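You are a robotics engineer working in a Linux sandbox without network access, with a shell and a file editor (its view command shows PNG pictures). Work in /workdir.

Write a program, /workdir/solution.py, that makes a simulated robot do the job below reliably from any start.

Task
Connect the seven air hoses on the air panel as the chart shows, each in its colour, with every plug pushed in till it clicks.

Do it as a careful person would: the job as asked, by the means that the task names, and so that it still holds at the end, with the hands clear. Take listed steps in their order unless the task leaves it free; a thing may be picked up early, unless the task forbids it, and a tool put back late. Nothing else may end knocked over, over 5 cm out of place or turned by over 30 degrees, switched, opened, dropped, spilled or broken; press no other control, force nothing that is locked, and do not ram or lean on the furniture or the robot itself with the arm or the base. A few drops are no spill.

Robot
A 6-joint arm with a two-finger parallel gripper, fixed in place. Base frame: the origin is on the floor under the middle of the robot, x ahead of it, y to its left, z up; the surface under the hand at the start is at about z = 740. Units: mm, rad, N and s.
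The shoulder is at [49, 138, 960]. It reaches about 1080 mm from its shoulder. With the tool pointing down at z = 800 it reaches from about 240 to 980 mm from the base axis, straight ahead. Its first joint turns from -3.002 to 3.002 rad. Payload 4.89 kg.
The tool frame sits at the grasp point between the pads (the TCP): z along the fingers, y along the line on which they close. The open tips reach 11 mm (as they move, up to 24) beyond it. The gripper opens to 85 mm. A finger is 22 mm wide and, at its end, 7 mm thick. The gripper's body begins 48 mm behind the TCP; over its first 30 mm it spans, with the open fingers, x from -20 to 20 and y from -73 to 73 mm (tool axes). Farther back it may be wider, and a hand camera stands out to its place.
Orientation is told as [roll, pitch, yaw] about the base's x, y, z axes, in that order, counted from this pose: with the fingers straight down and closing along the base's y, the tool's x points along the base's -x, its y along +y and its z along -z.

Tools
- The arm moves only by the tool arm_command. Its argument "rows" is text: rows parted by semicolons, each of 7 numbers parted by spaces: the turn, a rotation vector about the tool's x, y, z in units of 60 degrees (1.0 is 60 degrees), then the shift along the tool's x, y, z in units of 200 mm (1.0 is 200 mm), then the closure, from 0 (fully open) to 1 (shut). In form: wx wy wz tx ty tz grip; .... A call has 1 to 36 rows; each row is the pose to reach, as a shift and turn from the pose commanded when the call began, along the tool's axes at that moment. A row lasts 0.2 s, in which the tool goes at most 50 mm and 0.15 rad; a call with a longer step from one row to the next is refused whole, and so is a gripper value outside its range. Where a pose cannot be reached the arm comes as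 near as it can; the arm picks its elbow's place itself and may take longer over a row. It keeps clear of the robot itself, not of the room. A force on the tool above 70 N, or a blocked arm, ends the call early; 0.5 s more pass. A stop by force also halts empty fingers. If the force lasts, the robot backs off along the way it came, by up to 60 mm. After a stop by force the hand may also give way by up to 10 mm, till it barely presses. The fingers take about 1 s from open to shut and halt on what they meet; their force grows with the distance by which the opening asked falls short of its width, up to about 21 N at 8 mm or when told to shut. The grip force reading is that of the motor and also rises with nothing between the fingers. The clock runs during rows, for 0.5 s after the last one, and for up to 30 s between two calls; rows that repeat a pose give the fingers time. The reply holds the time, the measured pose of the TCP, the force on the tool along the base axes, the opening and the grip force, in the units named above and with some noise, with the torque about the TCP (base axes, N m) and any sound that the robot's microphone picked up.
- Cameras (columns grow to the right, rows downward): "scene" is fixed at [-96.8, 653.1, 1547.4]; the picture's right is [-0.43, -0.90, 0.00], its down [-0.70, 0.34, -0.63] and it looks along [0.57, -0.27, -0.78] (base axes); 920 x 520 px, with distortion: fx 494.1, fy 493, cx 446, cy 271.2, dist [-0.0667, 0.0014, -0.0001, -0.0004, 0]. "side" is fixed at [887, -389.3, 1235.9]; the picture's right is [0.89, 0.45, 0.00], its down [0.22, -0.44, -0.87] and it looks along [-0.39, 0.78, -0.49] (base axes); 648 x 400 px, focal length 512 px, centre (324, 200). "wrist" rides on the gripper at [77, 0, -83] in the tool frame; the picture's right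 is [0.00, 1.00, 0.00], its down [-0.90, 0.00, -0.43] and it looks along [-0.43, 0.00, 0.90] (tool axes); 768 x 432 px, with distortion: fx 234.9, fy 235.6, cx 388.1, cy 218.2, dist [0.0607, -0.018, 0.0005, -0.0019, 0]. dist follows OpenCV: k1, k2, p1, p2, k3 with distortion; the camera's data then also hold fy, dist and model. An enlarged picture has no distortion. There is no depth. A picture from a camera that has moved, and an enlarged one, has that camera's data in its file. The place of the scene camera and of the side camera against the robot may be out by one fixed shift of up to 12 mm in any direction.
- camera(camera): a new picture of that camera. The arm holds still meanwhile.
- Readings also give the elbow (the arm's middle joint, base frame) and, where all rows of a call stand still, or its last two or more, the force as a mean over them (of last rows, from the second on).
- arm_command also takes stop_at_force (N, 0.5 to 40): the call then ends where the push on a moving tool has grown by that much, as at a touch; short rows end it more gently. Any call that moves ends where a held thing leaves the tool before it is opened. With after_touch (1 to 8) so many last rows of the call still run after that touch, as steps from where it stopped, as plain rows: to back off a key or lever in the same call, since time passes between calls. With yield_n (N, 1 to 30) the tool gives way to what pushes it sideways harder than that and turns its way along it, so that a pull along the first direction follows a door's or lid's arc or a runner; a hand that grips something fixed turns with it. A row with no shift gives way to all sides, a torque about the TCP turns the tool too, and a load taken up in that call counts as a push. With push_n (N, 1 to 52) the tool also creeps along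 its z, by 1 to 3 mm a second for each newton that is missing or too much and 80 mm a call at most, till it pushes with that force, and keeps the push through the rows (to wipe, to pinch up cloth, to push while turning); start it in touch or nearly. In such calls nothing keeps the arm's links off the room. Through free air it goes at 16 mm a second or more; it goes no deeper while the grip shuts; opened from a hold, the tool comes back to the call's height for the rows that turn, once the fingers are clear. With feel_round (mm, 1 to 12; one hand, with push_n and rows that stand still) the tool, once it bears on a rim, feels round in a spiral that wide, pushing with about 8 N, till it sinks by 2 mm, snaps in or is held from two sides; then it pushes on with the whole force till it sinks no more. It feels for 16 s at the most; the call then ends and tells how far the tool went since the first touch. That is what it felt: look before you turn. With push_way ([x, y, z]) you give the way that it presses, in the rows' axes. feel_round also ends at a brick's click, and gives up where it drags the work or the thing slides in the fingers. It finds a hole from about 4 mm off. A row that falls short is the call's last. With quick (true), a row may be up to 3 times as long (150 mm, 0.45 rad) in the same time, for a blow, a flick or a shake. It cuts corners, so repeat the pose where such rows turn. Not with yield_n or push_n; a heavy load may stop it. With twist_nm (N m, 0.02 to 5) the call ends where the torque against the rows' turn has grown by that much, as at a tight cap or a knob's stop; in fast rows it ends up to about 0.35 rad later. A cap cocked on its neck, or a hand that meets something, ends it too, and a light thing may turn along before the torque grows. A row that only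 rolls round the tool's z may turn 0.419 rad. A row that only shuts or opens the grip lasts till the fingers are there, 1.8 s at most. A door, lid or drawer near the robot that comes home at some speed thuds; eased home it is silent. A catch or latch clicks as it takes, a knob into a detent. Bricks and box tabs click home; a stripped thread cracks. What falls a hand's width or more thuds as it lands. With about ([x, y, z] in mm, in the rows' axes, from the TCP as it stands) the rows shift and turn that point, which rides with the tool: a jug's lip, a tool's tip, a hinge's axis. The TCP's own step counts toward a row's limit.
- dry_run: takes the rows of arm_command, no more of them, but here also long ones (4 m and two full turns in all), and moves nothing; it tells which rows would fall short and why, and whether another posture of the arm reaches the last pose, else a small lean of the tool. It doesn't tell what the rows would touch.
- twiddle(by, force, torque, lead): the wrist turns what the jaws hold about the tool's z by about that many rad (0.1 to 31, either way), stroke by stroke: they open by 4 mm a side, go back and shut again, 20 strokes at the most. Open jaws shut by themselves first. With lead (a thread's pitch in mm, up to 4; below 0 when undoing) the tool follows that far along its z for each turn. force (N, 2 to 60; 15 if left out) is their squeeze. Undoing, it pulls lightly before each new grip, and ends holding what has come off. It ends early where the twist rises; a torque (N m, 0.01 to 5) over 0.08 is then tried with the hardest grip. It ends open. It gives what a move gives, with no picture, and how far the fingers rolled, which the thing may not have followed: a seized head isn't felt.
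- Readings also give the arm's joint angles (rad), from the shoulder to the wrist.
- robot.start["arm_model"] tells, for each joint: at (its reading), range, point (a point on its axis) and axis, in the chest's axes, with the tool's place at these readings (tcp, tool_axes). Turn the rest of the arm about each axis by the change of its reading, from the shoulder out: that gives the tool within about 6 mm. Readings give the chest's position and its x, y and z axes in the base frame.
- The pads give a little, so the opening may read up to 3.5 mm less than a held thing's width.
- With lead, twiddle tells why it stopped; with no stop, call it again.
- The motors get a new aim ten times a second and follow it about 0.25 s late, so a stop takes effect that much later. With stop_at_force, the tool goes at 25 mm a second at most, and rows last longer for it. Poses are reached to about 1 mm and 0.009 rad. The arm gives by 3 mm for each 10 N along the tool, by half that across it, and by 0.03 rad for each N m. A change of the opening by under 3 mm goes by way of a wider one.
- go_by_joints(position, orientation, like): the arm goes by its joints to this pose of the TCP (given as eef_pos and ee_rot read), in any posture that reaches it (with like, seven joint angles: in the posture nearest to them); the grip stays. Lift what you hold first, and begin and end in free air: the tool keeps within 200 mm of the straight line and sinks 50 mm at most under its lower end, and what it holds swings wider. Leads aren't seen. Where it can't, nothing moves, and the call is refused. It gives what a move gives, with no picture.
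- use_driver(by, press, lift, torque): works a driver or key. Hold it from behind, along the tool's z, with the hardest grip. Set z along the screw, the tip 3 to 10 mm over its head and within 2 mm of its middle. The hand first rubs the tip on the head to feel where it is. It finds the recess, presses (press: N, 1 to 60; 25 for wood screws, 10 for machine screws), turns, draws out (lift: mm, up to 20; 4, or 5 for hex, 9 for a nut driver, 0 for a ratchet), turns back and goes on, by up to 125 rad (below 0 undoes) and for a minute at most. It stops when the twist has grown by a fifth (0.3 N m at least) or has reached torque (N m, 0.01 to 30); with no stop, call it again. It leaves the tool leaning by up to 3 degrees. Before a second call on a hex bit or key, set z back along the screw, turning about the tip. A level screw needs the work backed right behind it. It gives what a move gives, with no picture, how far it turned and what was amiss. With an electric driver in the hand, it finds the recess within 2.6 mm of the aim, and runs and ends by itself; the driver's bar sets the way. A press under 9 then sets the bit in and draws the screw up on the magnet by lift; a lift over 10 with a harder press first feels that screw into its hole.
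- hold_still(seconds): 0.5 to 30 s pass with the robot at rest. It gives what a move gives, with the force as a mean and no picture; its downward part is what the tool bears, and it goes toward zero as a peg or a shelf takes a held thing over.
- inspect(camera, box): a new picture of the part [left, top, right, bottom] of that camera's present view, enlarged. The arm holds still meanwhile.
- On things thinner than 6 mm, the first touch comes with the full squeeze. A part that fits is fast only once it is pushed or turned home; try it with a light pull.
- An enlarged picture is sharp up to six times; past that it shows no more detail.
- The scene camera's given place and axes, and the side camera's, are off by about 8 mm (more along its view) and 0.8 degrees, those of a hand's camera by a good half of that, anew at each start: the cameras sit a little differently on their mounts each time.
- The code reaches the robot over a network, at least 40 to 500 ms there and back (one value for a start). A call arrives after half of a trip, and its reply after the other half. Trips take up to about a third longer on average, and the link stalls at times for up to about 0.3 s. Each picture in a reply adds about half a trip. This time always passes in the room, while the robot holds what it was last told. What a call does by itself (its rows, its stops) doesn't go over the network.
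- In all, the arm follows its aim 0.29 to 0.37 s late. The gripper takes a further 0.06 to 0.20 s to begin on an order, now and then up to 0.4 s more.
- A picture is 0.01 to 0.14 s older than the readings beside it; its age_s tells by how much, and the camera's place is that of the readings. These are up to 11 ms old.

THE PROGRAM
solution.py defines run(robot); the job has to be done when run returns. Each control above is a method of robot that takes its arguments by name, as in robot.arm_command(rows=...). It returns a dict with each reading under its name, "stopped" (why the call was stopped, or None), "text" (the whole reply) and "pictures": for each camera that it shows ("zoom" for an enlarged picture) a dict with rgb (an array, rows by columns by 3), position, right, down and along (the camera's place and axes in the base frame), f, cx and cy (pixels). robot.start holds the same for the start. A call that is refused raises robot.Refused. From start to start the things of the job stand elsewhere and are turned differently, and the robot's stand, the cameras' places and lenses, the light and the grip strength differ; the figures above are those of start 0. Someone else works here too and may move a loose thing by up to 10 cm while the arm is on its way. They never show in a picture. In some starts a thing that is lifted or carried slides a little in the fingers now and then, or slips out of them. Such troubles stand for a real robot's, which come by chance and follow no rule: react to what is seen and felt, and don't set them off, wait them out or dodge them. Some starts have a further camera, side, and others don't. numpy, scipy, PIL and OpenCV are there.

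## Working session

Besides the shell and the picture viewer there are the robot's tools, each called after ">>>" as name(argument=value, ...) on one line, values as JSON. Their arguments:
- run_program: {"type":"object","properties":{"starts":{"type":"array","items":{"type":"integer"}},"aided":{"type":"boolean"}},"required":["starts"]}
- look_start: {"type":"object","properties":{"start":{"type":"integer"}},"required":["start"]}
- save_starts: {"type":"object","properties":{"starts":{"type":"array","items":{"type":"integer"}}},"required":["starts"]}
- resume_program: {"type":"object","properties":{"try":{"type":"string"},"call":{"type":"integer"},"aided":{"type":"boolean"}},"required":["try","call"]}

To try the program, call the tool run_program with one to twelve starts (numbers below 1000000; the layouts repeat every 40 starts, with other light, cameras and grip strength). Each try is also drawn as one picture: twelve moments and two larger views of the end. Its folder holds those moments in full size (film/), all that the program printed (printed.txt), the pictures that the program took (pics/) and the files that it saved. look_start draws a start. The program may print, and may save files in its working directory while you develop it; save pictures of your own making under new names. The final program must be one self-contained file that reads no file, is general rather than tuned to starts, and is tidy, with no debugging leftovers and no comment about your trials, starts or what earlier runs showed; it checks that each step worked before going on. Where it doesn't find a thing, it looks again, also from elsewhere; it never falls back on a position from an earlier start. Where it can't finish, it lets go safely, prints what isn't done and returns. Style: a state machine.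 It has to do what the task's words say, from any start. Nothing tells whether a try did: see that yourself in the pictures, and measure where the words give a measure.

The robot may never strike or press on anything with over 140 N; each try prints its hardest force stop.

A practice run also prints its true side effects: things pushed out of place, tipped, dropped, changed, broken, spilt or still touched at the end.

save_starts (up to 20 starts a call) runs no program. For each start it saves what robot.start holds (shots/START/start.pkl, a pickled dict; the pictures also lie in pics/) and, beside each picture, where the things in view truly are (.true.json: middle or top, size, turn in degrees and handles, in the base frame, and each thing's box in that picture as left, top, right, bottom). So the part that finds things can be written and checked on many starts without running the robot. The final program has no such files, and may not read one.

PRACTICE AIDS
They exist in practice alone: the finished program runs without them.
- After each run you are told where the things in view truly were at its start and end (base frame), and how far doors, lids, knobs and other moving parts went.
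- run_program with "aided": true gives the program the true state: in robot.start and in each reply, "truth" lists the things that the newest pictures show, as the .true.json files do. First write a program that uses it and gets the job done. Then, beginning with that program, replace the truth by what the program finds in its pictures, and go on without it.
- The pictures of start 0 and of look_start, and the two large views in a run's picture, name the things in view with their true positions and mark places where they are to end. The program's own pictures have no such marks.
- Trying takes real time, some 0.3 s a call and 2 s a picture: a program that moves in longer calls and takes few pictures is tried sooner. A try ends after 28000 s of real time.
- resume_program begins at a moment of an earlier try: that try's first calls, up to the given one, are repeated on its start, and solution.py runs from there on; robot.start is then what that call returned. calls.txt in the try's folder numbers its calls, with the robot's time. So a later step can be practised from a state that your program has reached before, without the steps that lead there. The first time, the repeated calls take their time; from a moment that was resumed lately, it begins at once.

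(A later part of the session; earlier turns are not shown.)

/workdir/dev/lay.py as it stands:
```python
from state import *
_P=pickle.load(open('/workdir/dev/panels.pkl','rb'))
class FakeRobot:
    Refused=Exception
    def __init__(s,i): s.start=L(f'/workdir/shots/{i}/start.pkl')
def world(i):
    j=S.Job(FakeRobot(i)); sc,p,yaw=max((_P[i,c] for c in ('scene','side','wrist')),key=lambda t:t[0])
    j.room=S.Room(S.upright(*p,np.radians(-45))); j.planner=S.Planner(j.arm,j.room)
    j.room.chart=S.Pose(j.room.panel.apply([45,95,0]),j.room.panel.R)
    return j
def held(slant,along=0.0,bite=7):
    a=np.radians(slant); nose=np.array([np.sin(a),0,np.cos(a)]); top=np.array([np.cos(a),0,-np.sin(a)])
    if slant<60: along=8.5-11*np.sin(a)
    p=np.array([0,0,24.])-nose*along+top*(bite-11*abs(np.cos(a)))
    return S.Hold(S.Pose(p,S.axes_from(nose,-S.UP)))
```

```bash
cd /workdir && cat src/d_plugs.py src/e_room.py
```

```text
# ------------------------------------------------------------------ seeing plugs and hoses

def colour_share(view, colour):
    """For each pixel, how much of it is filled with this hose colour (0 to 1)."""
    if colour not in view.cache:
        r, g, b = np.moveaxis(cv2.GaussianBlur(view.balanced(), (0, 0), 0.7), -1, 0)
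        strength, stray, peak = {"blue": (b - r, np.maximum(g - 0.75 * b, 0) * 2, b),
                                 "yellow": ((r + g) / 2 - b, np.maximum(np.abs(g - 0.85 * r) - 0.15 * r, 0) * 3, r),
                                 "red": (r - (g + b) / 2, np.maximum(np.abs(g - b) - 0.08 * r, 0) * 2, r)}[colour]
        near = np.ones((7, 7), np.uint8)
        pure = cv2.dilate(np.clip(((strength - stray) / (peak + 20) - 0.26) / 0.1, 0, 1), near)
        strength = np.maximum(strength - stray, 0)
        view.cache[colour] = pure * np.clip((strength / (cv2.dilate(strength, near) + 1) - 0.3) / 0.4, 0, 1)
    return view.cache[colour]


def plug_pose(middle, nose, roll=0.0):
    """A plug's frame: the middle of its body, z toward its nose, x out of the flat on top."""
    return Pose(np.array(middle, float), axes_from(nose, UP + [1e-6, 0, 0]) @ turn(UP, roll))


def on_axis(plug, distances):
    return plug.p + np.outer(distances, plug.R[:, 2])


def outline(view, plug):
    """The body's outline in the picture: its corners and each side's outward normal."""
    pixels = view.project(plug.apply(PLUG_CORNERS))
    corners = pixels[cv2.convexHull(pixels.astype(np.float32), returnPoints=False)[:, 0]]
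    return corners, unit((np.roll(corners, -1, 0) - corners)[:, ::-1] * [1, -1])


def outside_by(view, plug, pixels):
    corners, normals = outline(view, plug)
    return (pixels @ normals.T - (corners * normals).sum(1)).max(1) / view.pixels_per_mm(plug.p)


def plug_edges(view, colour, plug, reach):
    """Pixels of the coloured edge near the body's outline, and how many places were searched."""
    corners, normals = outline(view, plug)
    scale, closed = view.pixels_per_mm(plug.p), np.r_[corners, corners[:1]]
    along = np.r_[0, np.cumsum(np.linalg.norm(np.diff(closed, axis=0), axis=1))]
    at = (np.arange(72) + 0.5) / 72 * along[-1]
    places = np.c_[np.interp(at, along, closed[:, 0]), np.interp(at, along, closed[:, 1])]
    normals = normals[np.searchsorted(along, at) - 1]
    steel = view.project(on_axis(plug, PLUG_ENDS[:, 0]))
    free = (np.linalg.norm(places[:, None] - steel, axis=-1) > PLUG_ENDS[:, 1] * scale).all(1)
    free &= view.inside(places, reach * scale)
    steps = np.linspace(-1, 1, 25) * max(reach * scale, 2.5)
    profile = read_pixels(colour_share(view, colour), places[:, None] + normals[:, None] * steps[:, None])
    fall = (profile[:, :-1] >= 0.5) & (profile[:, 1:] < 0.5)
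    k = np.where(fall, np.abs(steps[:-1]), np.inf).argmin(1)
    before, after = profile[np.arange(72), k], profile[np.arange(72), k + 1]
    offset = steps[k] + (steps[1] - steps[0]) * (before - 0.5) / np.maximum(before - after, 1e-3)
    return (places + normals * offset[:, None])[free & fall.any(1)], max(int(free.sum()), 20)


def fit_plug(views, colour, guess, slack):
    """The plug's pose that suits its outline in all views, and the worst view's match (0 to 1).

    `slack` tells how far the guess may be out along and about the plug's x, y and z.
    """
    def pose(x):
        return Pose(guess.apply(x[:3]), guess.R @ turn(x[3:6], 1.0))

    def errors(x):
        """In mm; the last unknown is by how many pixels blur has eaten into the outline."""
        return [outside_by(view, pose(x), pixels) + x[6] / scale
                for view, (pixels, _), scale in zip(views, edges, scales)]

    def misfit(x):
        error = np.concatenate(errors(x))
        return np.r_[error / (1 + (error * 6 / reach) ** 2) ** 0.3, x[:6] / slack * 0.4, x[6] * 0.8]

    x, scales = np.zeros(7), [view.pixels_per_mm(guess.p) for view in views]
    for reach in (6.0, 3.5, 1.8, 1.2):
        edges = [plug_edges(view, colour, pose(x), reach) for view in views]
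        x = least_squares(misfit, x, x_scale=[1, 1, 1, 0.1, 0.1, 0.2, 1], max_nfev=12, ftol=1e-3).x
    match = min((np.abs(error) < 0.4 + 0.5 / scale).sum() / count
                for error, (_, count), scale in zip(errors(x), edges, scales))
    return pose(x), float(match)


def hose_behind(view, colour, plug):
    """How clearly a hose leaves the plug's tail, past a steel ferrule, with none at its nose."""
    share = colour_share(view, colour)
    across = unit(np.cross(plug.R[:, 2], plug.p - view.pose.p))
    band = on_axis(plug, [-25, -28, -31, 26, 29, 32])[:, None] + np.outer([-3, -1.5, 0, 1.5, 3], across)
    hose = view.sample(share, band).max(1)
    return float(hose[:3].mean() - 0.5 * hose[3:].mean())


def shows_steel(view, colour, plug):
    """Whether the whole plug is in the picture, with no colour on its nose and on its ferrule."""
    share = colour_share(view, colour)
    return (view.inside(view.project(on_axis(plug, [-28, NOSE_TIP]))).all()
            and view.sample(share, on_axis(plug, [20, 22, 24])).mean() < 0.4
            and view.sample(share, on_axis(plug, [-17, -18.5, -20])).min() < 0.5)


@dataclass
class Sighting:
    """A loose plug seen in a picture; `paired` if its hose visibly ends in another loose plug."""
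    plug: Pose
    view: View
    match: float
    paired: bool = False


def guess_plug(view, colour, pixel, pitch, room):
    """A rough pose of a plug whose body shows at this pixel and whose nose dips by `pitch`."""
    share, ray = colour_share(view, colour), view.rays(pixel)[0]
    body = np.array([(y, s) for y in (-5, 0, 5) for s in (-9, -4, 4, 9)], float)
    bare = np.array([(y, s) for y in (-11, 11) for s in (-9, 0, 9)] + [(0, 19), (0, 24), (0, -18)], float)
    middle, scored = room.resting_place(view.pose.p, ray, BODY_RADIUS + 20 * np.sin(pitch)), []
    for yaw in np.radians(range(0, 360, 10)):
        plug = plug_pose(middle, heading(yaw) * np.cos(pitch) - UP * np.sin(pitch))
        axes = np.array([unit(np.cross(plug.R[:, 2], ray)), plug.R[:, 2]])
        score = view.sample(share, middle + body @ axes).mean() - view.sample(share, middle + bare @ axes).mean()
        scored.append((score + 0.5 * hose_behind(view, colour, plug), yaw, plug))
    return max(scored)[2]


def plug_at(view, colour, pixel, room):
    """The plug whose body shows at this pixel, lying flat or leaning on its nose, or None."""
    best, best_score = None, 0.0
    for pitch in (0.0, 0.3, 0.6):
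        slack = np.array([3, 8, 3, 0.5, 0.15, 0.2] if pitch else [0.5, 8, 8, 0.5, 0.01, 0.03])
        plug, match = fit_plug([view], colour, guess_plug(view, colour, pixel, pitch, room), slack)
        hose = hose_behind(view, colour, plug)
        score = match + 0.3 * hose - 0.12 * (pitch > 0)
        if match > 0.55 and hose > 0.3 and score > best_score and shows_steel(view, colour, plug):
            best, best_score = Sighting(plug, view, match), score
        if best_score > 1.15:
            break
    return best


def loose_plugs(view, colour, room):
    """All plugs of this colour that lie loose in the picture."""
    mask = (colour_share(view, colour) > 0.5).astype(np.uint8)
    depth = cv2.GaussianBlur(cv2.distanceTransform(mask, cv2.DIST_L2, 5), (0, 0), 1.5)
    peaks = np.argwhere((depth >= cv2.dilate(depth, np.ones((5, 5), np.uint8))) & (depth > 1.5))[:, ::-1]
    fixed = room.panel.apply(LOOKALIKES + [place + UP * z for name, place in SOCKETS.items()
                                           for z in ((-3, 7, 17) if name in room.plugged else (-3,))])
    tried, found = list(view.project(fixed)), []
    for pixel in sorted(peaks, key=lambda p: -depth[p[1], p[0]]):
        ray = view.rays(pixel)[0]
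        if ray[2] > -0.25:
            continue
        middle = room.resting_place(view.pose.p, ray, BODY_RADIUS)
        scale = view.pixels_per_mm(middle)
        if (not 4 < depth[pixel[1], pixel[0]] / scale < 12 or room.chart_distance(middle[None])[0] < 0
                or room.panel.local(middle)[1] < BENCH_FRONT - 25 or not view.inside(pixel, 10 * scale)
                or np.linalg.norm(np.array(tried) - pixel, axis=1).min() < 11 * scale):
            continue
        tried.append(pixel)
        if seen := plug_at(view, colour, pixel, room):
            found.append(seen)
    pieces = cv2.connectedComponents(cv2.dilate(mask, np.ones((3, 3), np.uint8)))[1]
    tails = [np.clip(view.project(on_axis(seen.plug, [-28])[0]), 0, view.size - 1).astype(int) for seen in found]
    hoses = [pieces[row, column] for column, row in tails]
    for seen, hose in zip(found, hoses):
        seen.paired = hose > 0 and hoses.count(hose) == 2
    return found


def locate_plug(first, view, colour, room):
    """The plug of an earlier sighting, placed in space by a second picture; None if it has moved or is hidden."""
    best = None
    for second in loose_plugs(view, colour, room):
        eyes = np.array([first.view.pose.p, view.pose.p])
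        rays = unit(np.array([first.plug.p, second.plug.p]) - eyes)
        depths = np.linalg.lstsq(rays.T * [1, -1], eyes[1] - eyes[0], rcond=None)[0]
        nearest = eyes + rays * depths[:, None]
        if np.linalg.norm(nearest[0] - nearest[1]) > 4 or np.linalg.norm(nearest[1] - second.plug.p) > 45:
            continue
        for pitch, roll in itertools.product((0.0, 0.45, 0.9, 1.3), (0.0, np.pi / 6)):
            nose = unit(level(second.plug.R[:, 2])) * np.cos(pitch) - UP * np.sin(pitch)
            plug, match = fit_plug([first.view, view], colour, plug_pose(nearest.mean(0), nose, roll),
                                   np.array([5, 5, 5, 0.6, 0.6, 0.5]))
            if best is None or match > best.match:
                best = Sighting(plug, view, match)
            if match > 0.95:
                break
    if best is None or best.match < 0.55:
        return None
    plug, ray = best.plug, best.plug.p - view.pose.p
    hover = room.height_above(plug)
    if abs(plug.R[2, 2]) < 0.06 and hover < 1.6:
        plug = plug_pose(plug.p, level(plug.R[:, 2]))
        hover = room.height_above(plug)
    if hover < 1.6:
        best.plug = plug.shifted(-ray / ray[2] * hover)
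    return best


def seated_plug(view, colour, socket):
    """How much of a plug of this colour shows on the socket (0 to 1), and how far it stands proud, if that shows."""
    plug = plug_pose(socket + UP * BODY_HALF, -UP)
    across = unit(np.cross(UP, plug.p - view.pose.p))
    body = on_axis(plug, [-9, -5, 0, 5])[:, None] + np.outer([-5, -2.5, 0, 2.5, 5], across)
    shown = float(view.sample(colour_share(view, colour), body).mean())
    fitted, match = fit_plug([view], colour, plug, np.array([0.3, 0.3, 5, 0.01, 0.01, 0.5]))
    return shown, float(fitted.p[2] - plug.p[2]) if match > 0.5 else None


# ------------------------------------------------------------------ the chart

def chart_face(chart):
    """The board's own frame: x to the right from the middle of its foot, y up its face."""
    return Pose(chart.p, chart.R @ turn([1, 0, 0], np.pi / 2 - CHART_LEAN))


def find_chart(view, panel):
    """Where the chart stands behind the panel, found by its row of tiles, or None."""
    colourful = np.minimum(sum(colour_share(view, colour) for colour in COLOURS), 1)
    scale = view.pixels_per_mm(panel.apply([0, 150, 30]))
    edge = TILE_MIDDLES[-1] + TILE_HALF

    def marks(xs, ys):
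        return chart_face(upright(0, 0, 0, 0)).apply(grid(xs, ys, 0).reshape(-1, 3))

    def search(image, inner, outer, around, reach, step, turns):
        shifts = around + grid(*[np.arange(-r, r + step / 2, step) for r in reach], 0).reshape(-1, 3) @ panel.R.T
        best = []
        for yaw in turns:
            inside, beside = (view.sample(image, shifts[:, None] + points @ turn(UP, yaw).T).mean(1)
                              for points in (inner, outer))
            best.append(((inside - beside).max(), yaw, upright(*shifts[(inside - beside).argmax()], yaw)))
        return max(best)

    rim = [TILE_ROW - TILE_HALF + 3, TILE_ROW + TILE_HALF - 3]
    inner = np.r_[marks(TILE_MIDDLES, rim), marks(np.r_[TILE_MIDDLES - 24, TILE_MIDDLES + 24], [TILE_ROW])]
    outer = np.r_[marks(TILE_MIDDLES[::2], [-10, 82]), marks([-edge - 18, edge + 18], [20, 36, 52])]
    _, yaw, chart = search(cv2.GaussianBlur(colourful, (0, 0), 6 * scale), inner, outer, panel.apply([0, 220, 0]),
                           (400, 180), 12, panel.yaw + np.radians(np.arange(-45, 46, 3)))
    outer = np.r_[marks(TILE_MIDDLES, [rim[0] - 6, rim[1] + 6]), marks([-edge - 3, edge + 3], [20, 36, 52]),
                  marks(TILE_MIDDLES[1:] - 29, [TILE_ROW])]
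    for reach, step, blur in ((20, 2.0, 2.0), (3, 0.5, 1.2)):
        score, yaw, chart = search(cv2.GaussianBlur(colourful, (0, 0), blur * scale), inner, outer, chart.p,
                                   (reach, reach), step, yaw + np.arange(-10, 11) * step / 300)
    return chart if score > 0.3 else None


def read_links(view, chart):
    """The hoses that the chart asks for, or None if it can't be read for sure."""
    face, links = chart_face(chart), []
    for number, middle in zip(NUMBERS, TILE_MIDDLES):
        tile = face.apply(grid(middle + np.arange(-20, 21, 4), TILE_ROW + np.arange(-20, 21, 4), 0))
        colour = max(COLOURS, key=lambda c: view.sample(colour_share(view, c), tile).mean())
        drawn = []
        for letter in LETTERS:
            line = np.linspace([SOCKETS[number][0], NUMBER_ROW, 0], [SOCKETS[letter][0], LETTER_ROW, 0], 40)[3:-3]
            band = face.apply(line[:, None] + np.outer([-2, 0, 2], unit(np.cross(line[1] - line[0], UP))))
            drawn.append(view.sample(colour_share(view, colour), band).max(1).mean())
        second, first = np.sort(drawn)[-2:]
        if first < 0.55 or second > first - 0.12:
            return None
        links.append(Link(number, LETTERS[int(np.argmax(drawn))], colour))
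    return links if len({link.letter for link in links}) == len(LETTERS) else None


# ------------------------------------------------------------------ keeping clear of things

@dataclass(eq=False)
class Link:
    """A hose as the chart asks for it; `free` is where its other plug lies while only one is in."""
    number: str
    letter: str
    colour: str
    free: np.ndarray = None


class Room:
    """The bench, the panel, the chart and the hoses plugged in so far."""

    def __init__(self, panel):
        self.panel, self.chart = panel, None
        self.links, self.plugged = [], set()
        self.rebuild()

    def seated(self, link):
        return [name for name in (link.number, link.letter) if name in self.plugged]

    def half_joined(self):
        return [link for link in self.links if len(self.seated(link)) == 1]

    def rebuild(self, in_work=None):
        """Takes in the seated plugs and their hoses, but for the hose in work."""
        parts = [part[:5] for part in PANEL_PARTS]
        for name, (u, v, top) in SOCKETS.items():
            parts.append((u - RING_RADIUS, u + RING_RADIUS, v - RING_RADIUS, v + RING_RADIUS, top))
            if name in self.plugged:
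                parts.append((u - 7.5, u + 7.5, v - 7.5, v + 7.5, top + BODY_HALF + FERRULE_END))
        self.boxes = np.array(parts, float)
        t = np.linspace(0, 1, 31)[:, None]
        hoses = [np.full((1, 3), 1e5)]
        for link in self.links:
            ends = [self.outlet(name) for name in self.seated(link)]
            if len(ends) == 2:
                rise = np.sqrt(HOSE_LENGTH ** 2 - ((ends[1] - ends[0]) ** 2).sum()) * 0.44
                hoses.append(ends[0] + (ends[1] - ends[0]) * t * t * (3 - 2 * t) + UP * rise * 4 * t * (1 - t))
            elif ends and link is not in_work:
                hoses.append(ends[0] + (link.free - ends[0]) * t + UP * 100 * t * (1 - t) ** 2)
        self.hoses = cKDTree(np.concatenate(hoses))

    def socket(self, name):
        return self.panel.apply(SOCKETS[name])

    def outlet(self, name):
        """Where the hose leaves a plug seated in this socket."""
        return self.socket(name) + UP * (BODY_HALF + FERRULE_END)

    def beside_boxes(self, points):
        u, v, z = self.panel.local(points).T[:, :, None]
        u0, u1, v0, v1, top = self.boxes.T
        return np.maximum(u0 - u, u - u1), np.maximum(v0 - v, v - v1), z - top

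    def surface(self, points):
        """The height of whatever is under the points."""
        du, dv, _ = self.beside_boxes(np.reshape(points, (-1, 3)))
        return self.panel.p[2] + np.where((du < 0) & (dv < 0), self.boxes[:, 4], 0).max(1)

    def resting_place(self, origin, ray, height):
        """Where the ray comes down to this height above the panel or the bench."""
        places = origin + np.outer((self.panel.p[2] + height + np.arange(54, -1, -1) - origin[2]) / ray[2], ray)
        return places[np.argmax(places[:, 2] - height <= self.surface(places) + 1e-6)]

    def height_above(self, plug):
        """How far a plug's body and nose are from resting on what is under the nose."""
        dip = abs(plug.R[2, 2])
        lowest = plug.p[2] - max(BODY_RADIUS + 11 * dip, 4.3 + 23 * dip)
        return lowest - self.surface(on_axis(plug, [0, 10, 20])).min()

    def chart_distance(self, points):
        if self.chart is None:
            return np.full(len(points), np.inf)
        x, y, z = self.chart.local(points).T
        return np.max([np.abs(x) - CHART_HALF_WIDTH, y - CHART_DEPTH, z - CHART_HEIGHT * np.cos(CHART_LEAN),
                       z * np.sin(CHART_LEAN) - y * np.cos(CHART_LEAN)], axis=0)

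    def clearances(self, spheres):
        """Each sphere's distance from anything solid, and from the arching hoses."""
        points, radii = spheres[:, :3], spheres[:, 3]
        solid = np.minimum(points[:, 2] - self.panel.p[2], self.chart_distance(points))
        low = solid - radii < 150
        if low.any():
            gaps = np.array(self.beside_boxes(points[low]))
            boxes = np.linalg.norm(np.maximum(gaps, 0), axis=0) + np.minimum(gaps.max(0), 0)
            solid[low] = np.minimum(solid[low], boxes.min(1))
        return solid - radii, np.minimum(self.hoses.query(points)[0] - radii - 2.5, 1e3)
```

```bash
cd /workdir && cat src/f_plan.py src/b_panel.py
```

```text
# ------------------------------------------------------------------ planning

@dataclass
class Grasp:
    pose: Pose
    gap: float
    cost: float
    plugs_in: bool = True

    def stand_off(self, distance=45.0):
        return self.pose.shifted(-self.pose.R[:, 2] * distance)


@dataclass
class Hold:
    """A plug in the hand: its pose in the tool frame, and the socket its hose's other end is in."""
    plug: Pose
    tether: str = None

    def tool_pose(self, middle, nose, side):
        """The tool pose that has the plug at `middle`, pointing along `nose`, the hand toward `side`."""
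        R = axes_from(nose, side) @ axes_from(self.plug.R[:, 2], -UP).T
        return Pose(middle - R @ self.plug.p, R)

    def dangling_tip(self, pose):
        """Where the nose of the other plug hangs while the hose hangs free."""
        plug = pose.carrying(self.plug)
        nose, hand = plug.R[:, 2], plug.R[:, 0]
        return plug.p - level(37 * nose + 27 * hand) - UP * (HOSE_LENGTH + 28 + 56 * min(0.0, nose[2]))


class Planner:
    """Chooses poses and paths that the arm reaches and that touch nothing."""

    def __init__(self, arm, room):
        self.arm, self.room = arm, room

    def clearance(self, pose, gap, load=(), spare=14.0):
        """The least distance from solid things and from hoses; far below zero if out of reach."""
        links = self.arm.kinematics.links(pose, spare)
        if links is None:
            return -1e3, -1e3
        hand = hand_spheres(round(gap))
        solid, soft = self.room.clearances(np.r_[np.c_[pose.apply(hand[:, :3]), hand[:, 3]], links,
                                                 np.reshape(load, (-1, 4))])
        return solid.min(), soft.min()

    def reaches(self, poses):
        return all(self.arm.kinematics.links(pose, 6.0) is not None for pose in self.arm.trace(poses, 25, 0.15))

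    def path_cost(self, poses, gap, hold=None, dangling=False):
        """Grows with a path's length and with its nearness to hoses; infinite if it can't be taken."""
        path = self.arm.trace(poses, 25, 0.15)
        reached = [self.arm.kinematics.links(pose, 3.0) is not None for pose in path]
        first = int(np.argmax(reached))
        if first > 4 or not all(reached[first:]):
            return np.inf
        path = path[first:]
        done = np.cumsum([0] + [np.linalg.norm(b.p - a.p) + 100 * turn_between(a, b) for a, b in zip(path, path[1:])])
        cost, solids = done[-1], []
        for pose in path:
            load = []
            if hold:
                plug = pose.carrying(hold.plug)
                load = [(*point, 6) for point in on_axis(plug, [-16, 0, 19])]
                if dangling:
                    tip = hold.dangling_tip(pose)
                    load += [(*(tip + UP * z), 22) for z in range(22, 260, 40)]
                    cost += max(0.0, BENCH_FRONT + 90 - self.room.panel.local(tip)[1])
                if hold.tether:
                    cost += 40 * max(0.0, self.hose_needed(hold.tether, plug) - HOSE_LENGTH + 25)
            solid, soft = self.clearance(pose, gap, load, spare=3.0)
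            solids.append(solid)
            cost += (12 if dangling else 3) * max(0.0, 35 - soft) + 30 * max(0.0, 5 - soft)
        needed = np.minimum(15, np.minimum(solids[0] + 0.2 * done, solids[-1] + 0.2 * (done[-1] - done)))
        return cost if np.all(np.array(solids) >= needed - 1) else np.inf

    def hose_needed(self, tether, plug):
        """About how much hose it takes to reach from a seated plug to this one without pulling."""
        start, end = self.room.outlet(tether), on_axis(plug, [-FERRULE_END])[0]
        bends = np.array([angle_between(UP, end - start), angle_between(plug.R[:, 2], end - start)])
        return np.linalg.norm(end - start) + 16 * (bends - np.sin(bends)).sum()

    def route(self, goal, gap, hold=None, dangling=False):
        """The poses to pass on the way to the goal, or None."""
        start, panel = self.arm.aim, self.room.panel

        def raised(pose, height, front):
            pull = max(0.0, panel.local(pose.p)[1] - front)
            return pose.shifted(UP * max(0.0, height - pose.p[2]) - panel.R[:, 1] * pull)

        def length(poses):
            return sum(np.linalg.norm(b.p - a.p) for a, b in zip([start] + poses, poses))

        if self.arm.kinematics.links(goal, 3.0) is None:
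            return None
        options, level_with = [[goal]], max(start.p[2], goal.p[2])
        for front, rise in itertools.product((np.inf, -130, -200, -250), (0, 50, 100, 160, 240)):
            options.append([raised(start, level_with + rise, front), raised(goal, level_with + rise, front), goal])
        best, least = None, np.inf
        for poses in sorted(options, key=length):
            if length(poses) < least - 150 and (cost := self.path_cost([start] + poses, gap, hold, dangling)) < least:
                best, least = poses, cost
        if best is None:
            costed = ((self.path_cost([start] + poses, gap, hold, dangling), poses) for poses in self.detours(goal))
            clear = list(itertools.islice((option for option in costed if np.isfinite(option[0])), 5))
            best = min(clear, key=lambda option: option[0])[1] if clear else None
        return best

    def detours(self, goal):
        """Ways to the goal through a pose beside the straight line, ever farther from it."""
        start, draw = self.arm.aim, np.random.default_rng(0).uniform
        for spread in np.linspace(0.4, 1.2, 250):
            middle = self.arm.between(start, goal, draw(0.25, 0.75))
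            place = middle.p + spread * draw([-150, -150, -30], [150, 150, 200])
            via = self.arm.kinematics.rolled(place, unit(middle.R[:, 2] + spread * draw(-0.6, 0.6, 3) - UP * 0.2),
                                             self.arm.kinematics.roll(middle))
            if self.arm.kinematics.links(via) is not None:
                yield [start.shifted(UP * draw(0, 60)), via, goal.shifted(UP * draw(0, 60)), goal]

    def viewpoints(self, target, distance, zenith, bearing=-np.pi / 2):
        """Tool poses to look at the target from, the nearest to the wish first."""
        changes = itertools.product((0, 50, 110), np.radians([0, 12, -12, 25]), np.radians([0, -30, 30, -60, 60]))
        for farther, lower, aside in sorted(changes, key=lambda c: c[0] / 200 + abs(c[1]) + abs(c[2]) / 2):
            pose = self.arm.looking_at(target, distance + farther, self.room.panel.yaw + bearing + aside,
                                       min(zenith + lower, 1.15))
            if min(self.clearance(pose, FULL_GAP)) > 25:
                yield pose

    def grasp(self, seen, slants):
        """The best way to take the plug with the tool at one of these angles to its nose, or None."""
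        plug, best = seen.plug, None
        nose = plug.R[:, 2]
        colourful = np.minimum(sum(colour_share(seen.view, colour) for colour in COLOURS), 1)
        options = []
        for (slant, extra), roll, side in itertools.product(slants.items(), GRASP_ROLLS, (1, -1)):
            top = turn(nose, roll) @ axes_from(nose, UP)[:, 0]
            slant = side * np.radians(slant)
            R = axes_from(nose, top) @ plug_in_hand(slant, 0).R.T
            if R[2, 2] < -0.4 and (side > 0 or slant < -STEEPEST_PLUGGING):
                options.append((extra + 25 * abs(R[2, 1]) + abs(roll) + (side < 0), len(options), slant, R))
        for base, _, slant, R in sorted(options):
            if best is not None and base >= best.cost:
                break
            for gap, narrow in ((32.0, 0.0), (24.0, 2.0), (21.0, 5.0)):
                grasp = self.deepest_grasp(plug, slant, R, gap)
                if grasp is None:
                    continue
                tips = grid([-10, -5, 0, 5, 10], np.r_[-7:0:2, 1:8:2], FINGER_TIP).reshape(-1, 3)
                tips[:, 1] += np.sign(tips[:, 1]) * gap / 2
                grasp.cost += base + narrow + 20 * seen.view.sample(colourful, grasp.pose.apply(tips)).mean()
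                if best is None or grasp.cost < best.cost:
                    best = grasp
        return best

    def deepest_grasp(self, plug, slant, R, gap):
        """Slides the fingers down over the plug as far as there is room."""
        for bite in np.arange(10, 3.9 if abs(slant) < STEEPEST_PLUGGING else 0.9, -0.5):
            grasp = Grasp(Pose(plug.p - R @ plug_in_hand(slant, bite).p, R), gap, 0.4 * (10 - bite))
            solid, soft = self.clearance(grasp.pose, gap, spare=14.0 if gap > 22 else 8.0)
            if solid < -bite:
                return None
            if solid >= 1.3:
                away, away_soft = self.clearance(grasp.stand_off(), gap, spare=6.0)
                grasp.cost += 0.15 * max(0.0, 20 - min(soft, away_soft)) + max(0.0, -min(soft, away_soft))
                return grasp if away > 4 else None
        return None

    def lifting(self, hold):
        """The poses that lift a plug till the rest of its hose hangs free, or None."""
        start, panel = self.arm.aim, self.room.panel
        plug = start.carrying(hold.plug)
        changes = itertools.product((0, -70, 70, -140, 140), (0, -70, 70, -140, 140, -210, -280), (0, 0.5, -0.5),
                                    (0, 0.7, -0.3))
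        for du, dv, swing, dip in sorted(changes, key=lambda c: np.hypot(1.5 * c[0], c[1]) + 90 * np.abs(c[2:]).sum()):
            aside = panel.R @ [du, dv, 0]
            nose = heading(azimuth(plug.R[:, 2]) + swing) * np.cos(dip) - UP * np.sin(dip)
            top = hold.tool_pose(plug.p + aside + UP * (HOSE_LENGTH + 85), nose, UP)
            if self.arm.kinematics.links(top) is None or panel.local(plug.p + aside)[1] < min(
                    BENCH_FRONT + 50, panel.local(plug.p)[1] - 1):
                continue
            poses = [start.shifted(UP * 20 + aside / 14), top]
            if np.isfinite(self.path_cost(poses, self.arm.gap, hold)):
                return poses
        return None

    def laying(self, hold, landing, goal, tilt):
        """Poses that set the dangling plug down on `landing` and draw the hose out till the tool is at the goal.

        At first the hand is tilted about the held plug by the rotation vector `tilt`.
        """
        middle = goal.apply(hold.plug.p)

        def tilted(share):
            R = turn(tilt, share)
            return Pose(middle + R @ (goal.p - middle), R @ goal.R)

        start = landing - hold.dangling_tip(tilted(1))
        return [tilted(share).shifted(level(start) * out + UP * start[2] * height) for out, height, share in LAYING_PATH]

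    def landing(self, link):
        """Where to lay a hose's free plug: in front of the panel, to the left of those already there."""
        panel = self.room.panel
        taken = [panel.local(other.free)[0] for other in self.room.half_joined()]
        offset = min([65] + [u - 85 - SOCKETS[link.number][0] for u in taken])
        return panel.apply([SOCKETS[link.number][0] + max(offset, -75), LANDING_ROW, 0])

    def lean(self, hold, name):
        """What speaks against plugging into this socket with this hold, and the side the hand best leans to."""
        wish = np.radians(170 if name in NUMBERS else -90)
        best = (np.inf, None)
        reach = 170 if name in NUMBERS and str(int(name) - 1) in self.room.plugged else 70
        for change in sorted(np.radians(range(-reach, reach + 1, 10)), key=abs):
            if 10 * abs(change) >= best[0]:
                break
            side = heading(self.room.panel.yaw + wish + change)
            seated = hold.tool_pose(self.room.socket(name) + UP * BODY_HALF, -UP, side)
            solid, soft = np.min([self.clearance(pose, 24) for pose in
                                  (seated, seated.shifted(UP * 40), seated.shifted(-seated.R[:, 2] * RETREAT))], axis=0)
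            cost = 10 * abs(change) + 3 * max(0.0, 1 - solid) + 0.2 * max(0.0, 15 - soft)
            if solid > -2 and cost < best[0]:
                best = (cost, side)
        return best

    def plugging_slants(self, name):
        """The slants with which the hand can plug into this socket, each with what speaks against it."""
        slants = {}
        for slant, extra in (NUMBER_SLANTS if name in NUMBERS else LETTER_SLANTS).items():
            cost, side = self.lean(Hold(plug_in_hand(np.radians(slant), 6.0)), name)
            if side is not None:
                slants[slant] = extra + cost
        return slants


def plug_in_hand(slant, bite):
    """A plug's pose in the tool frame, with the fingers reaching `bite` past its axis and short of its nose."""
    frame = Pose(UP * FINGER_TIP, axes_from([np.sin(slant), 0, np.cos(slant)], -UP))
    return Pose(frame.apply([bite - FINGER_HALF_WIDTH * abs(np.cos(slant)), 0,
                             FINGER_HALF_WIDTH * abs(np.sin(slant)) - 8.5]), frame.R)


RETREAT = 45.0
LANDING_ROW = -240.0
# The hand's way while it lays a hose out: the shares that are left of the distance, the height and the tilt.
LAYING_PATH = [(1, 1.15, 1), (1, 1, 1), (0.72, 0.9, 1), (0.5, 0.65, 0.9), (0.33, 0.33, 0.6), (0.2, 0.08, 0.25),
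               (0.1, 0.02, 0), (0, 0, 0)]
GRASP_ROLLS = np.radians([0, 8, -8, 12, -12, 16, -16, 24, -24, 40, -40, 60, -60, 90, -90, 135, -135, 180])
# Angles between the tool and the plug's nose, in degrees, each with what speaks against it.
NUMBER_SLANTS = {45: 0.0, 40: 1.0, 49: 1.5, 34: 3.0}
LETTER_SLANTS = {61: 0.0, 55: 0.7, 48: 1.5, 40: 3.0}
STEEPEST_PLUGGING = np.radians(70)
MOVING_SLANTS = {90: 0.0, 75: 0.5, 105: 0.5, 120: 1.5, 135: 2.5}


def work_order(links, plugged):
    """The links in the order of work, each once for every plug of it that isn't in yet.

    Links that cross form a group. Its numbers are plugged from right to left, so that the hand leans
    over empty sockets. Then come its letters, the farthest aside first, so that no hose has to
    swing round a plug that is already in.
    """
    def swing(link):
        return abs(SOCKETS[link.letter][0] - SOCKETS[link.number][0] - 30)

    order, group, rest = [], [], sorted(links, key=lambda link: link.number)
    while rest:
        group.append(rest.pop())
        if all(other.letter < link.letter for other in rest for link in group):
            order += [link for link in group if link.number not in plugged]
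            order += [link for link in sorted(group, key=swing, reverse=True) if link.letter not in plugged]
            group = []
    return order

# ------------------------------------------------------------------ finding the panel

def panel_pattern(cell, yaw):
    """The panel seen from above: its brightness, its brass, and where the pattern counts."""
    span = np.arange(-250, 250 + cell / 2, cell)
    u, v, _ = np.moveaxis(grid(span, span, 0) @ turn(UP, yaw) + [0, -75, 0], -1, 0)
    light = np.full(u.shape, 0.45, np.float32)
    for u0, u1, v0, v1, _, shade in PANEL_PARTS:
        light[(u > u0) & (u < u1) & (v > v0) & (v < v1)] = shade
    brass = np.zeros(u.shape, np.float32)
    for s in SOCKETS.values():
        brass += np.exp(-((u - s[0]) ** 2 + (v - s[1]) ** 2) / 130)
    area = (np.abs(u) < 205) & (v > -185) & (v < 55)
    return light, brass, area.astype(np.float32)


def correlation(image, pattern, area):
    pattern = (pattern - np.average(pattern, weights=area)) * area
    total = cv2.matchTemplate(image, area, cv2.TM_CCORR)
    spread = cv2.matchTemplate(image * image, area, cv2.TM_CCORR) - total ** 2 / area.sum()
    return (cv2.matchTemplate(image, pattern, cv2.TM_CCORR)
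            / np.sqrt((np.maximum(spread, 0) + 1e-4 * area.sum()) * (pattern ** 2).sum()))


def match_panel(view, middle, reach, yaws, cell):
    """The best place for the panel within `reach` of `middle`, and how well it matches (0 to 1)."""
    span = np.arange(-reach - 250, reach + 250 + cell / 2, cell / 2)
    top = view.sample(view.balanced(), grid(middle[0] + span, middle[1] + span, BENCH_Z + 42))
    brass = np.clip(brassiness(top) - cv2.blur(brassiness(top), (int(40 / cell) * 2 + 1,) * 2), 0, None)
    light, brass = (cv2.GaussianBlur(image.astype(np.float32), (0, 0), 1.5)[::2, ::2].copy()
                    for image in (top.mean(-1) / 255, brass))
    best = (-1.0, None)
    for yaw in yaws:
        want_light, want_brass, area = panel_pattern(cell, yaw)
        score = (correlation(light, want_light, area) + correlation(brass, want_brass, area)) / 2
        row, col = np.unravel_index(score.argmax(), score.shape)
        if score[row, col] > best[0]:
            found = upright(middle[0] - reach + col * cell, middle[1] - reach + row * cell, BENCH_Z, yaw)
            best = (float(score[row, col]), Pose(found.apply([0, 75, 0]), found.R))
    return best


def find_panel(view):
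    """Searches all the bench within the arm's reach."""
    _, rough = match_panel(view, np.zeros(2), 1000, np.radians(np.arange(0, 360, 5)), 10)
    return refind_panel(view, rough, 30, 6)


def refind_panel(view, panel, reach, degrees):
    yaws = panel.yaw + np.radians(np.arange(-degrees, degrees + 0.1, 0.75))
    return match_panel(view, panel.apply([0, -75, 0]), reach, yaws, 2.5)


def measure_socket(view, near, reach):
    """The pixel of the middle of a socket's bore, or None where it isn't seen cleanly."""
    scale = view.pixels_per_mm(near)
    if not view.inside(view.project(near), (RING_RADIUS + 2) * scale):
        return None
    if "brass" not in view.cache:
        view.cache["brass"] = brassiness(view.balanced()).astype(np.float32)
    brass = view.cache["brass"]
    angles = np.linspace(0, 2 * np.pi, 36, endpoint=False)
    ring = np.c_[np.cos(angles), np.sin(angles), 0 * angles]
    span = np.arange(-reach, reach + 0.1, 0.6)
    spots = (near + grid(span, span, 0)).reshape(-1, 1, 3)
    rise = (view.sample(brass, spots + ring[::2] * (BORE_RADIUS + 1.6))
            - view.sample(brass, spots + ring[::2] * (BORE_RADIUS - 1.6)))
    middle = spots[(rise.mean(1) - 0.7 * rise.std(1)).argmax(), 0]
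    radii = np.linspace(BORE_RADIUS - 2, BORE_RADIUS + 2, 33)
    for _ in range(3):
        profile = view.sample(brass, middle + ring[:, None] * radii[:, None])
        slope = np.clip(np.diff(profile, axis=1), 0, None) ** 2
        edge = (slope * (radii[1:] + radii[:-1]) / 2).sum(1) / (slope.sum(1) + 1e-12)
        terms = np.c_[ring[:, :2], np.ones(len(ring))]
        fit = np.linalg.lstsq(terms, edge, rcond=None)[0]
        middle = middle + [fit[0], fit[1], 0]
    contrast = profile[:, -4:].mean(1) - profile[:, :4].mean(1)
    clean = (np.std(terms @ fit - edge) < 0.2 and abs(fit[2] - BORE_RADIUS) < 0.6
             and contrast.min() > 0.08)
    return view.project(middle) if clean else None


def fit_panel(sightings, panel, mount):
    """The panel's pose and the hand camera's mounting error that explain the sockets seen.

    `sightings` lists (view, socket name, pixel). Also returns each sighting's error in mm.
    """
    views = list({id(view): view for view, _, _ in sightings}.values())
    groups = [[i for i, s in enumerate(sightings) if s[0] is view] for view in views]
    sockets = np.array([SOCKETS[name] for _, name, _ in sightings])
    pixels = np.array([pixel for _, _, pixel in sightings])
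    scale = np.array([view.pixels_per_mm(panel.apply(SOCKETS[name])) for view, name, _ in sightings])

    def errors(x):
        places, error = upright(*x[:4]).apply(sockets), np.zeros_like(pixels)
        for view, members in zip(views, groups):
            view.remount(x[4:])
            error[members] = (view.project(places[members]) - pixels[members]) / scale[members, None]
        return error

    def misfit(x):
        return np.r_[errors(x).ravel(), x[4:7] / 60, x[7:] * 10, (x[2] - BENCH_Z) / 100]

    x = least_squares(misfit, np.r_[panel.p, panel.yaw, mount], loss="soft_l1", f_scale=0.2,
                      x_scale=[1, 1, 1, 0.005, 1, 1, 1, 0.005, 0.005, 0.005]).x
    return upright(*x[:4]), x[4:], np.linalg.norm(errors(x), axis=1)
```

```bash
cd /workdir && cat dev/hook.py dev/mk.py dev/state.py dev/detset.py dev/ed.py dev/tile.py dev/tr.py dev/py; nproc; df -h /workdir | tail -1
```

```text
# ---- dev only
import pickle as _pk, time as _t
class _Rec:
    def __init__(s,robot): s._r=robot; s.start=robot.start; s.Refused=robot.Refused; s.n=0; s.f=open('replies.pkl','wb'); _pk.dump(('start',{},s._slim(robot.start)),s.f); s.t0=_t.time()
    def _slim(s,r):
        r=dict(r)
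        if r.get('pictures'): r['pictures']={k:{**p,'rgb':cv2.imencode('.jpg',p['rgb'],[cv2.IMWRITE_JPEG_QUALITY,96,cv2.IMWRITE_JPEG_SAMPLING_FACTOR,cv2.IMWRITE_JPEG_SAMPLING_FACTOR_444])[1]} for k,p in r['pictures'].items()}
        return r
    def __getattr__(s,name):
        def call(**kw):
            r=getattr(s._r,name)(**kw); s.n+=1; _pk.dump((name,kw,s._slim(r)),s.f); s.f.flush(); return r
        return call
import sys; sys.path.insert(0,'/workdir/dev'); import mod
opt=eval('dict(%s)'%(sys.argv[1] if len(sys.argv)>1 else ''))
src=mod.source(); i=src.find('\ndef run(robot):')
s=(src[:i] if i>0 else src)+open('/workdir/dev/hook.py').read()+'\nOPT=%r\n'%opt+open('/workdir/dev/x_run.py').read()
for f in sys.argv[2:]: s+=open(f).read()
open('/workdir/solution.py','w').write(s); compile(s,'solution.py','exec')
import sys,pickle; sys.path.insert(0,'/workdir/dev')
from lib import *
import mod; S=mod.load()
class U(pickle.Unpickler):
    def persistent_load(s,i): return getattr(S,i[1]) if i[0]=='cls' else None if i[0]=='robot' else np.zeros(i[1],i[2]) if i[0]=='zeros' else S.State[i[1]]
def job(run,name): return U(open(glob.glob(f'/workdir/runs/{run}/st/{name}*.pkl')[0],'rb')).load()[0]
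def pose(r): return S.Pose(np.array(r['eef_pos']),Rot.from_euler('xyz',r['ee_rot']).as_matrix()@S.TOOL_DOWN)
"""recorded search / sight pictures with the room as it was"""
from state import *
import os,re
def pl(room,plug): return '(%.0f %.0f %.0f y%.0f p%.0f)'%(*room.panel.local(plug.p),np.degrees(S.wrap(S.azimuth(plug.R[:,2])-room.panel.yaw)),-np.degrees(np.arcsin(plug.R[2,2])))
def views(run):
    R=replies(run); marks=[(int(m[1]),m[2]) for l in open(f'/workdir/runs/{run}/log.txt') if (m:=re.match(r'\[(\d+)\] \S+ \S+ (\w+)',l))]
    st=sorted(os.listdir(f'/workdir/runs/{run}/st'))
    for (n,state),(n2,_) in zip(marks,marks[1:]):
        if state not in('SEARCH','SIGHT','GRASP'): continue
        j=job(run,[f for f in st if int(f[:3])<=n][-1][:-4]); j.arm.popped=False
        for i in range(n+1,n2+1):
            name,kw,r=R[i]
            if name=='inspect' and kw['camera']=='wrist':
                j.arm.take(next(R[k][2] for k in range(i,0,-1) if R[k][0]=='arm_command'))
                yield i,state,j,j.arm.hand_view(r['pictures']['zoom'])
def sub(p,a,b):
    p='/workdir/'+p; s=open(p).read(); assert s.count(a)==1,(p,s.count(a),a); open(p,'w').write(s.replace(a,b))
def cut(p,a,b,new=''):
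    p='/workdir/'+p; s=open(p).read(); i=s.index(a); j=s.index(b,i) if b else len(s); open(p,'w').write(s[:i]+new+s[j:])
A,B,C,D,E,F,G=['src/'+n+'.py' for n in ('a_geom','b_panel','c_arm','d_plugs','e_room','f_plan','g_job')]
import sys,pickle,cv2,numpy as np
def rd(f):
    if f.endswith('pkl'): return pickle.load(open(f,'rb'))['rgb'][:,:,::-1].copy()
    return cv2.imread(f)
def tile(ims,cols=2,w=None,labels=None):
    W=w or max(i.shape[1] for i in ims)
    if w: ims=[cv2.resize(i,(w,int(i.shape[0]*w/i.shape[1])),interpolation=cv2.INTER_AREA) for i in ims]
    rows=[]
    for k in range(0,len(ims),cols):
        r=ims[k:k+cols]; H=max(i.shape[0] for i in r); o=np.zeros((H,W*cols,3),np.uint8)
        for j,i in enumerate(r):
            o[:i.shape[0],j*W:j*W+i.shape[1]]=i
            if labels: cv2.putText(o,labels[k+j],(j*W+5,18),0,.6,(255,0,255),2)
        rows.append(o)
    return np.vstack(rows)
if __name__=='__main__':
    out,cols,w=sys.argv[1],int(sys.argv[2]),int(sys.argv[3])
    fs=sys.argv[4:]
    cv2.imwrite(out,tile([rd(f) for f in fs],cols,w or None,[f.split('/')[-1][:-4] for f in fs]),[1,92])
# trouble lines of runs, each with the state line before it
import sys,re,glob
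for pat in sys.argv[1:]:
  for d in sorted(glob.glob(f'/workdir/runs/{pat}*')):
    out=[]; st=''; pokes=[]; last=None; loc=''
    for l in open(d+'/log.txt'):
        l=l.rstrip()
        if l.startswith('['):
            if 'RECOVER' not in l: st=re.sub(r't=\d+ real=\d+ |held \[.*\] ','',l); loc=''
            if 'INSERT' in l: pokes.append(0); last=None
        elif l.startswith('   press'):
            h=float(l.split()[1]); pokes[-1]+= last is None or h>last; last=h
        elif l.startswith('   located'): loc=' >'+l[10:].replace("'",'')
        elif not l.startswith('   '): out.append(f'  {st[:62]}{loc} :: {l.split(": ",1)[-1][:44]}')
    print(d.split('/')[-1],'pokes',''.join(str(min(p,9)) for p in pokes)); print(*out[:int(__import__('os').environ.get('N',12))],sep='\n') if out else 0
#!/bin/bash
PYTHONPATH=/workdir/dev:$PYTHONPATH python3 "$@"
2
/dev/vda        252G  2.8G   79G   4% /
```

```bash
cd /workdir && python3 dev/tr.py 021 | cut -c1-220; cat dev/reh.py | head -150
```

```text
021_start104 pokes 11111111111111
  [413] GRASP 1D (-123.8 -223.8 12.4) yaw -123 pitch 12 m1.00 > ((-124.0 -219.9 9.5) yaw -124 pitch 13, 0.96) :: the hand met something on its way to the plu
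  [437] GRASP 1D (-123.8 -223.7 12.2) yaw -123 pitch 11 m1.00 > ((-124.1 -219.7 9.3) yaw -124 pitch 12, 0.95) :: the hand met something on its way to the plu
  [451] GRASP 1D (-124.7 -218.5 7.0) yaw -114 pitch 0 m1.00 > ((-123.9 -220.2 9.6) yaw -124 pitch 13, 1.0) :: the hand met something on its way to the plu
  [477] GRASP 1D (-125.3 -222.1 11.6) yaw -124 pitch 12 m1.00 > ((-123.6 -219.8 9.5) yaw -124 pitch 13, 0.91) :: the hand met something on its way to the plu
  [501] GRASP 1D (-126.1 -220.5 7.0) yaw -113 pitch -0 m0.94 > ((-123.7 -220.1 9.5) yaw -124 pitch 13, 0.85) :: the hand met something on its way to the plu
  [525] GRASP 1D (-122.5 -218.7 7.1) yaw -129 pitch 0 m0.94 > ((-123.9 -219.9 9.1) yaw -124 pitch 11, 0.88) :: the hand met something on its way to the plu
021_start41 pokes 1
  [46] GRASP 7G (206.4 -212.8 10.9) yaw -84 pitch 7 m0.88 > ((207.5 -209.6 7.9) yaw -84 pitch 5, 0.84) :: the fingers missed the plug
  [57] SEARCH 7G :: no red plug was found that the hand can take
  [74] GRASP 7G (208.5 -157.6 7.0) yaw -87 pitch -0 m0.92 :: the hand can't get at the plug
  [78] SEARCH 7G :: no red plug was found that the hand can take
  [90] SEARCH 7G :: no red plug was found that the hand can take
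  [102] SEARCH 7G :: no red plug was found that the hand can take
  [114] SEARCH 7G :: no red plug was found that the hand can take
  [126] SEARCH 7G :: no red plug was found that the hand can take
  [126] SEARCH 7G :: dev stop
021_start43 pokes 11111111111111
021_start45 pokes 11111111111111
021_start62 pokes 111911
  [112] INSERT 5F slant 45 gap 16.1 :: the plug didn't find the socket
  [165] MOVE_HOSE 5F slant 45 gap 16.1 :: there is no place to lay the plug down
  [215] SIGHT 5F :: the plug is not where it was expected
  [222] SIGHT 5F :: the plug is not where it was expected
  [234] GRASP 5F (84.5 -232.5 10.6) yaw -110 pitch 26 m0.71 > ((83.3 -232.8 11.4) yaw -106 pitch 18, 0.55) :: the fingers missed the plug
  [248] SIGHT 5F :: the plug is not where it was expected
  [260] GRASP 5F (87.9 -238.4 7.1) yaw -87 pitch 0 m0.66 > ((89.3 -239.9 11.2) yaw -100 pitch 17, 0.78) :: the hand met something on its way to the plu
  [314] GRASP 6E (129.5 -224.3 10.1) yaw -98 pitch 12 m0.96 > ((128.8 -223.2 11.6) yaw -98 pitch 19, 0.64) :: the hand met something on its way to the plu
  [314] GRASP 6E (129.5 -224.3 10.1) yaw -98 pitch 12 m0.96 > ((128.8 -223.2 11.6) yaw -98 pitch 19, 0.64) :: dev stop
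021_start63 pokes 11111111111111
  [369] GRASP 1D (-150.8 -212.7 7.1) yaw -122 pitch 0 m1.00 > None :: the plug is no longer where it was seen
  [390] GRASP 1D (-150.9 -212.5 7.1) yaw -122 pitch 0 m0.98 > None :: the plug is no longer where it was seen
  [411] GRASP 1D (-153.0 -213.9 7.0) yaw -117 pitch 0 m1.00 > None :: the plug is no longer where it was seen
  [463] CARRY 2C slant 61 gap 14.3 :: the arm was stopped on its way
  [474] GRASP 2C (-85.3 -138.6 16.9) yaw -144 pitch -0 m1.00 > None :: the plug is no longer where it was seen
  [485] GRASP 2C (-88.1 -140.4 17.0) yaw -141 pitch 0 m0.90 > None :: the plug is no longer where it was seen
  [506] GRASP 2C (-82.8 -139.1 17.0) yaw -148 pitch -0 m0.98 > None :: the plug is no longer where it was seen
021_start68 pokes 11112111112111
  [125] GRASP 5F (34.9 -210.3 7.0) yaw -115 pitch 0 m0.92 > None :: the plug is no longer where it was seen
  [134] SIGHT 5F :: the plug is not where it was expected
021_start77 pokes 9111122111119211
  [32] INSERT 7G slant 45 gap 13.9 :: the plug didn't find the socket
  [419] INSERT 4B slant 61 gap 14.6 :: the plug didn't find the socket
"""offline kinematic rehearsal: reh.py first last [seed] [wild]"""
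from lay import *
import time,io,contextlib
UP=S.UP
CH=pickle.load(open('/workdir/dev/charts.pkl','rb'))
TRUE=pickle.load(open('/workdir/dev/plugs_true.pkl','rb'))
class World:
    class Refused(Exception): pass
    n=0
    def __init__(s,i,seed,wild):
        s.start=L(f'/workdir/shots/{i}/start.pkl'); s.rng=rng=np.random.default_rng(seed*100+i); s.job=j=S.Job(s); w=world(i)
        j.room=w.room; j.planner=S.Planner(j.arm,j.room); P=s.P=j.room.panel
        j.room.chart=S.Pose(P.apply([*CH[i][0],0]),P.R@S.turn(UP,CH[i][1]))
        s.aim=j.arm.aim; s.gap=85.; s.t=0; s.held=None; s.notes=[]; s.plugs=[]; s.seated={}
        for c,u,v,yaw in (('yellow',-295,-238,0),('red',-295,-150,0),('blue',-275,-65,0),('yellow',-250,105,0),('blue',280,-215,180),('yellow',290,-115,180),('blue',290,-15,180)):
            m=np.array([u+rng.uniform(-20,20),v+rng.uniform(-8,8),7]); a=np.radians(yaw+rng.uniform(-15,15))
            if wild and rng.random()<0.3:
                m2=m+S.heading(rng.uniform(0,7))*100
                if m2[1]>-235 and abs(m2[0])>250: m=m2; a+=rng.uniform(-wild,wild)
            pair=[dict(c=c,pose=S.plug_pose(P.apply(m+S.heading(a+np.pi/2)*22*k),P.R@S.heading(a))) for k in (-1,1)]
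            true=sorted([t for t in TRUE[i] if t[0]==c and np.linalg.norm(P.local(t[1])-[u,v,7])<(190 if v>-20 else 110) and (P.local(t[1])[1]>-100)==(v>-100) or t[0]==c and c=='yellow' and u>0 and P.local(t[1])[0]>0],key=lambda t:t[1][1])
            if len(true)==2:
                shift=S.heading(rng.uniform(0,7))*rng.uniform(50,100)*(wild and rng.random()<0.2); l=P.local(true[0][1]+shift)
                if l[1]<-235 or abs(l[0])<245: shift=0
                pair=[dict(c=c,pose=S.plug_pose(t[1]+shift,t[2])) for t in true]
            pair[0]['o'],pair[1]['o']=pair[1],pair[0]; s.plugs+=pair
    def arm_command(s,rows,**kw):
        base=s.aim; j=s.job; text=''; prev=base
        for row in rows.split(';'):
            r=np.array(row.split(),float); p=S.Pose(base.apply(r[3:6]*200),base.R@S.turn(r[:3],np.pi/3))
            if np.linalg.norm(p.p-prev.p)>50.01 or S.turn_between(p,prev)>0.1501: raise s.Refused('step')
            prev=p; s.t+=0.2; c=j.planner.clearance(p,s.gap,spare=0)[0]
            if c<-3: s.notes.append((s.state,'reach' if c<-500 else 'hit'))
        s.aim=p; s.t+=1; want=85*(1-r[6])
        if want<5 and not s.held:
            tip=p.apply([0,0,22]); near=min(s.plugs,key=lambda q:np.linalg.norm(q['pose'].p-tip))
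            if np.linalg.norm(near['pose'].p-tip)<12: s.held=near; s.inhand=p.seeing(near['pose']); s.z0=p.p[2]; s.zmax=0
        if s.held:
            h=s.held; h['pose']=p.carrying(s.inhand); tip=h['pose'].apply([0,0,25]); s.zmax=max(s.zmax,p.p[2]-s.z0)
            for n in S.SOCKETS:
                d=tip-j.room.socket(n)
                if np.hypot(*d[:2])<2 and d[2]<-10 and 'in' not in h: text='heard: snap'; h['in']=n
            if want>20:
                s.held=None; o=h['o']
                if 'in' not in h: h['pose']=S.plug_pose(np.r_[h['pose'].p[:2],j.room.surface(h['pose'].p)[0]+7],S.level(h['pose'].R[:,2]))
                if 'in' not in o:
                    if 'in' in h: o['pose']=S.plug_pose(j.link.free+P_(s,[s.rng.uniform(-25,15),s.rng.uniform(0,20),10]),s.P.R@(S.heading(np.radians(s.rng.uniform(-125,-90)))-UP*s.rng.uniform(0,0.4)))
                    else: o['pose']=S.plug_pose(h['pose'].p-h['pose'].R[:,2]*300,-h['pose'].R[:,2])
        s.gap=16. if s.held else want
        return dict(eef_pos=p.p,ee_rot=Rot.from_matrix(p.R@S.TOOL_DOWN).as_euler('xyz'),finger_gap=s.gap,wrist_force=[0,0,0],text=text,stopped=None,clock=s.t)
def P_(s,v): return s.P.R@np.array(v,float)
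def rehearse(i,seed,wild,verbose=False):
    w=World(i,seed,wild); j=w.job
    def picture(points=None,margin=0):
        v=j.arm.camera_view(j.arm.pose); v.cache={c:np.zeros((432,768),np.float32) for c in S.COLOURS}; v.box=None if points is None else (np.reshape(points,(-1,3)),margin); return v
    def loose(view,colour,room):
        pts,m=view.box; c=pts.mean(0); r=np.linalg.norm(pts-c,axis=1).max()+m
        return [S.Sighting(q['pose'],view,1.0,'in' not in q['o']) for q in w.plugs if q['c']==colour and 'in' not in q and np.linalg.norm(q['pose'].p-c)<1.3*r and view.inside(view.project(q['pose'].p),10)]
    j.arm.picture=picture; S.loose_plugs=loose; S.locate_plug=lambda first,view,colour,room: S.Sighting(first.plug,view,1.0)
    S.seated_plug=lambda view,colour,socket: (1.0,0.0)
    j.room.links=[S.Link(*t) for t in (('1','D','blue'),('2','C','yellow'),('3','A','blue'),('4','B','yellow'),('5','F','yellow'),('6','E','blue'),('7','G','red'))]
    j.waiting=S.work_order(j.room.links,set()); state=S.State.NEXT_HOSE; out=io.StringIO(); t=time.time(); moves=0; w.state='view'; n=0
    j.view_from(w.P.apply([50,200,110]),430,0.78)
    with contextlib.redirect_stdout(out):
        while state is not S.State.DONE and n<160:
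            w.state=f'{state.name}{j.link and j.link.number}'; moves+=state is S.State.MOVE_HOSE; n+=1
            if verbose: print(w.state,w.P.local(j.arm.aim.p).round())
            new=j.step(state)
            if new is S.State.RECOVER: print('  ^',w.state,w.P.local(j.arm.aim.p).round())
            state=new
    lines=[l for l in out.getvalue().splitlines() if not l.startswith('   ')]
    print(i,w.P.local([49,138,0])[:2].round(),len(j.room.plugged),'t%.0f cpu%.0f moves%d'%(w.t,time.time()-t,moves),sorted(set(w.notes)),*(lines if verbose else [l[:48] for l in lines[:6]]),sep='\n' if verbose else ' ',flush=True)
    return w
if __name__=='__main__':
    a=[float(x) for x in sys.argv[1:]]+[0,0]
    for i in range(int(a[0]),int(a[1])): rehearse(i,int(a[2]),a[3],a[1]-a[0]==1)
```

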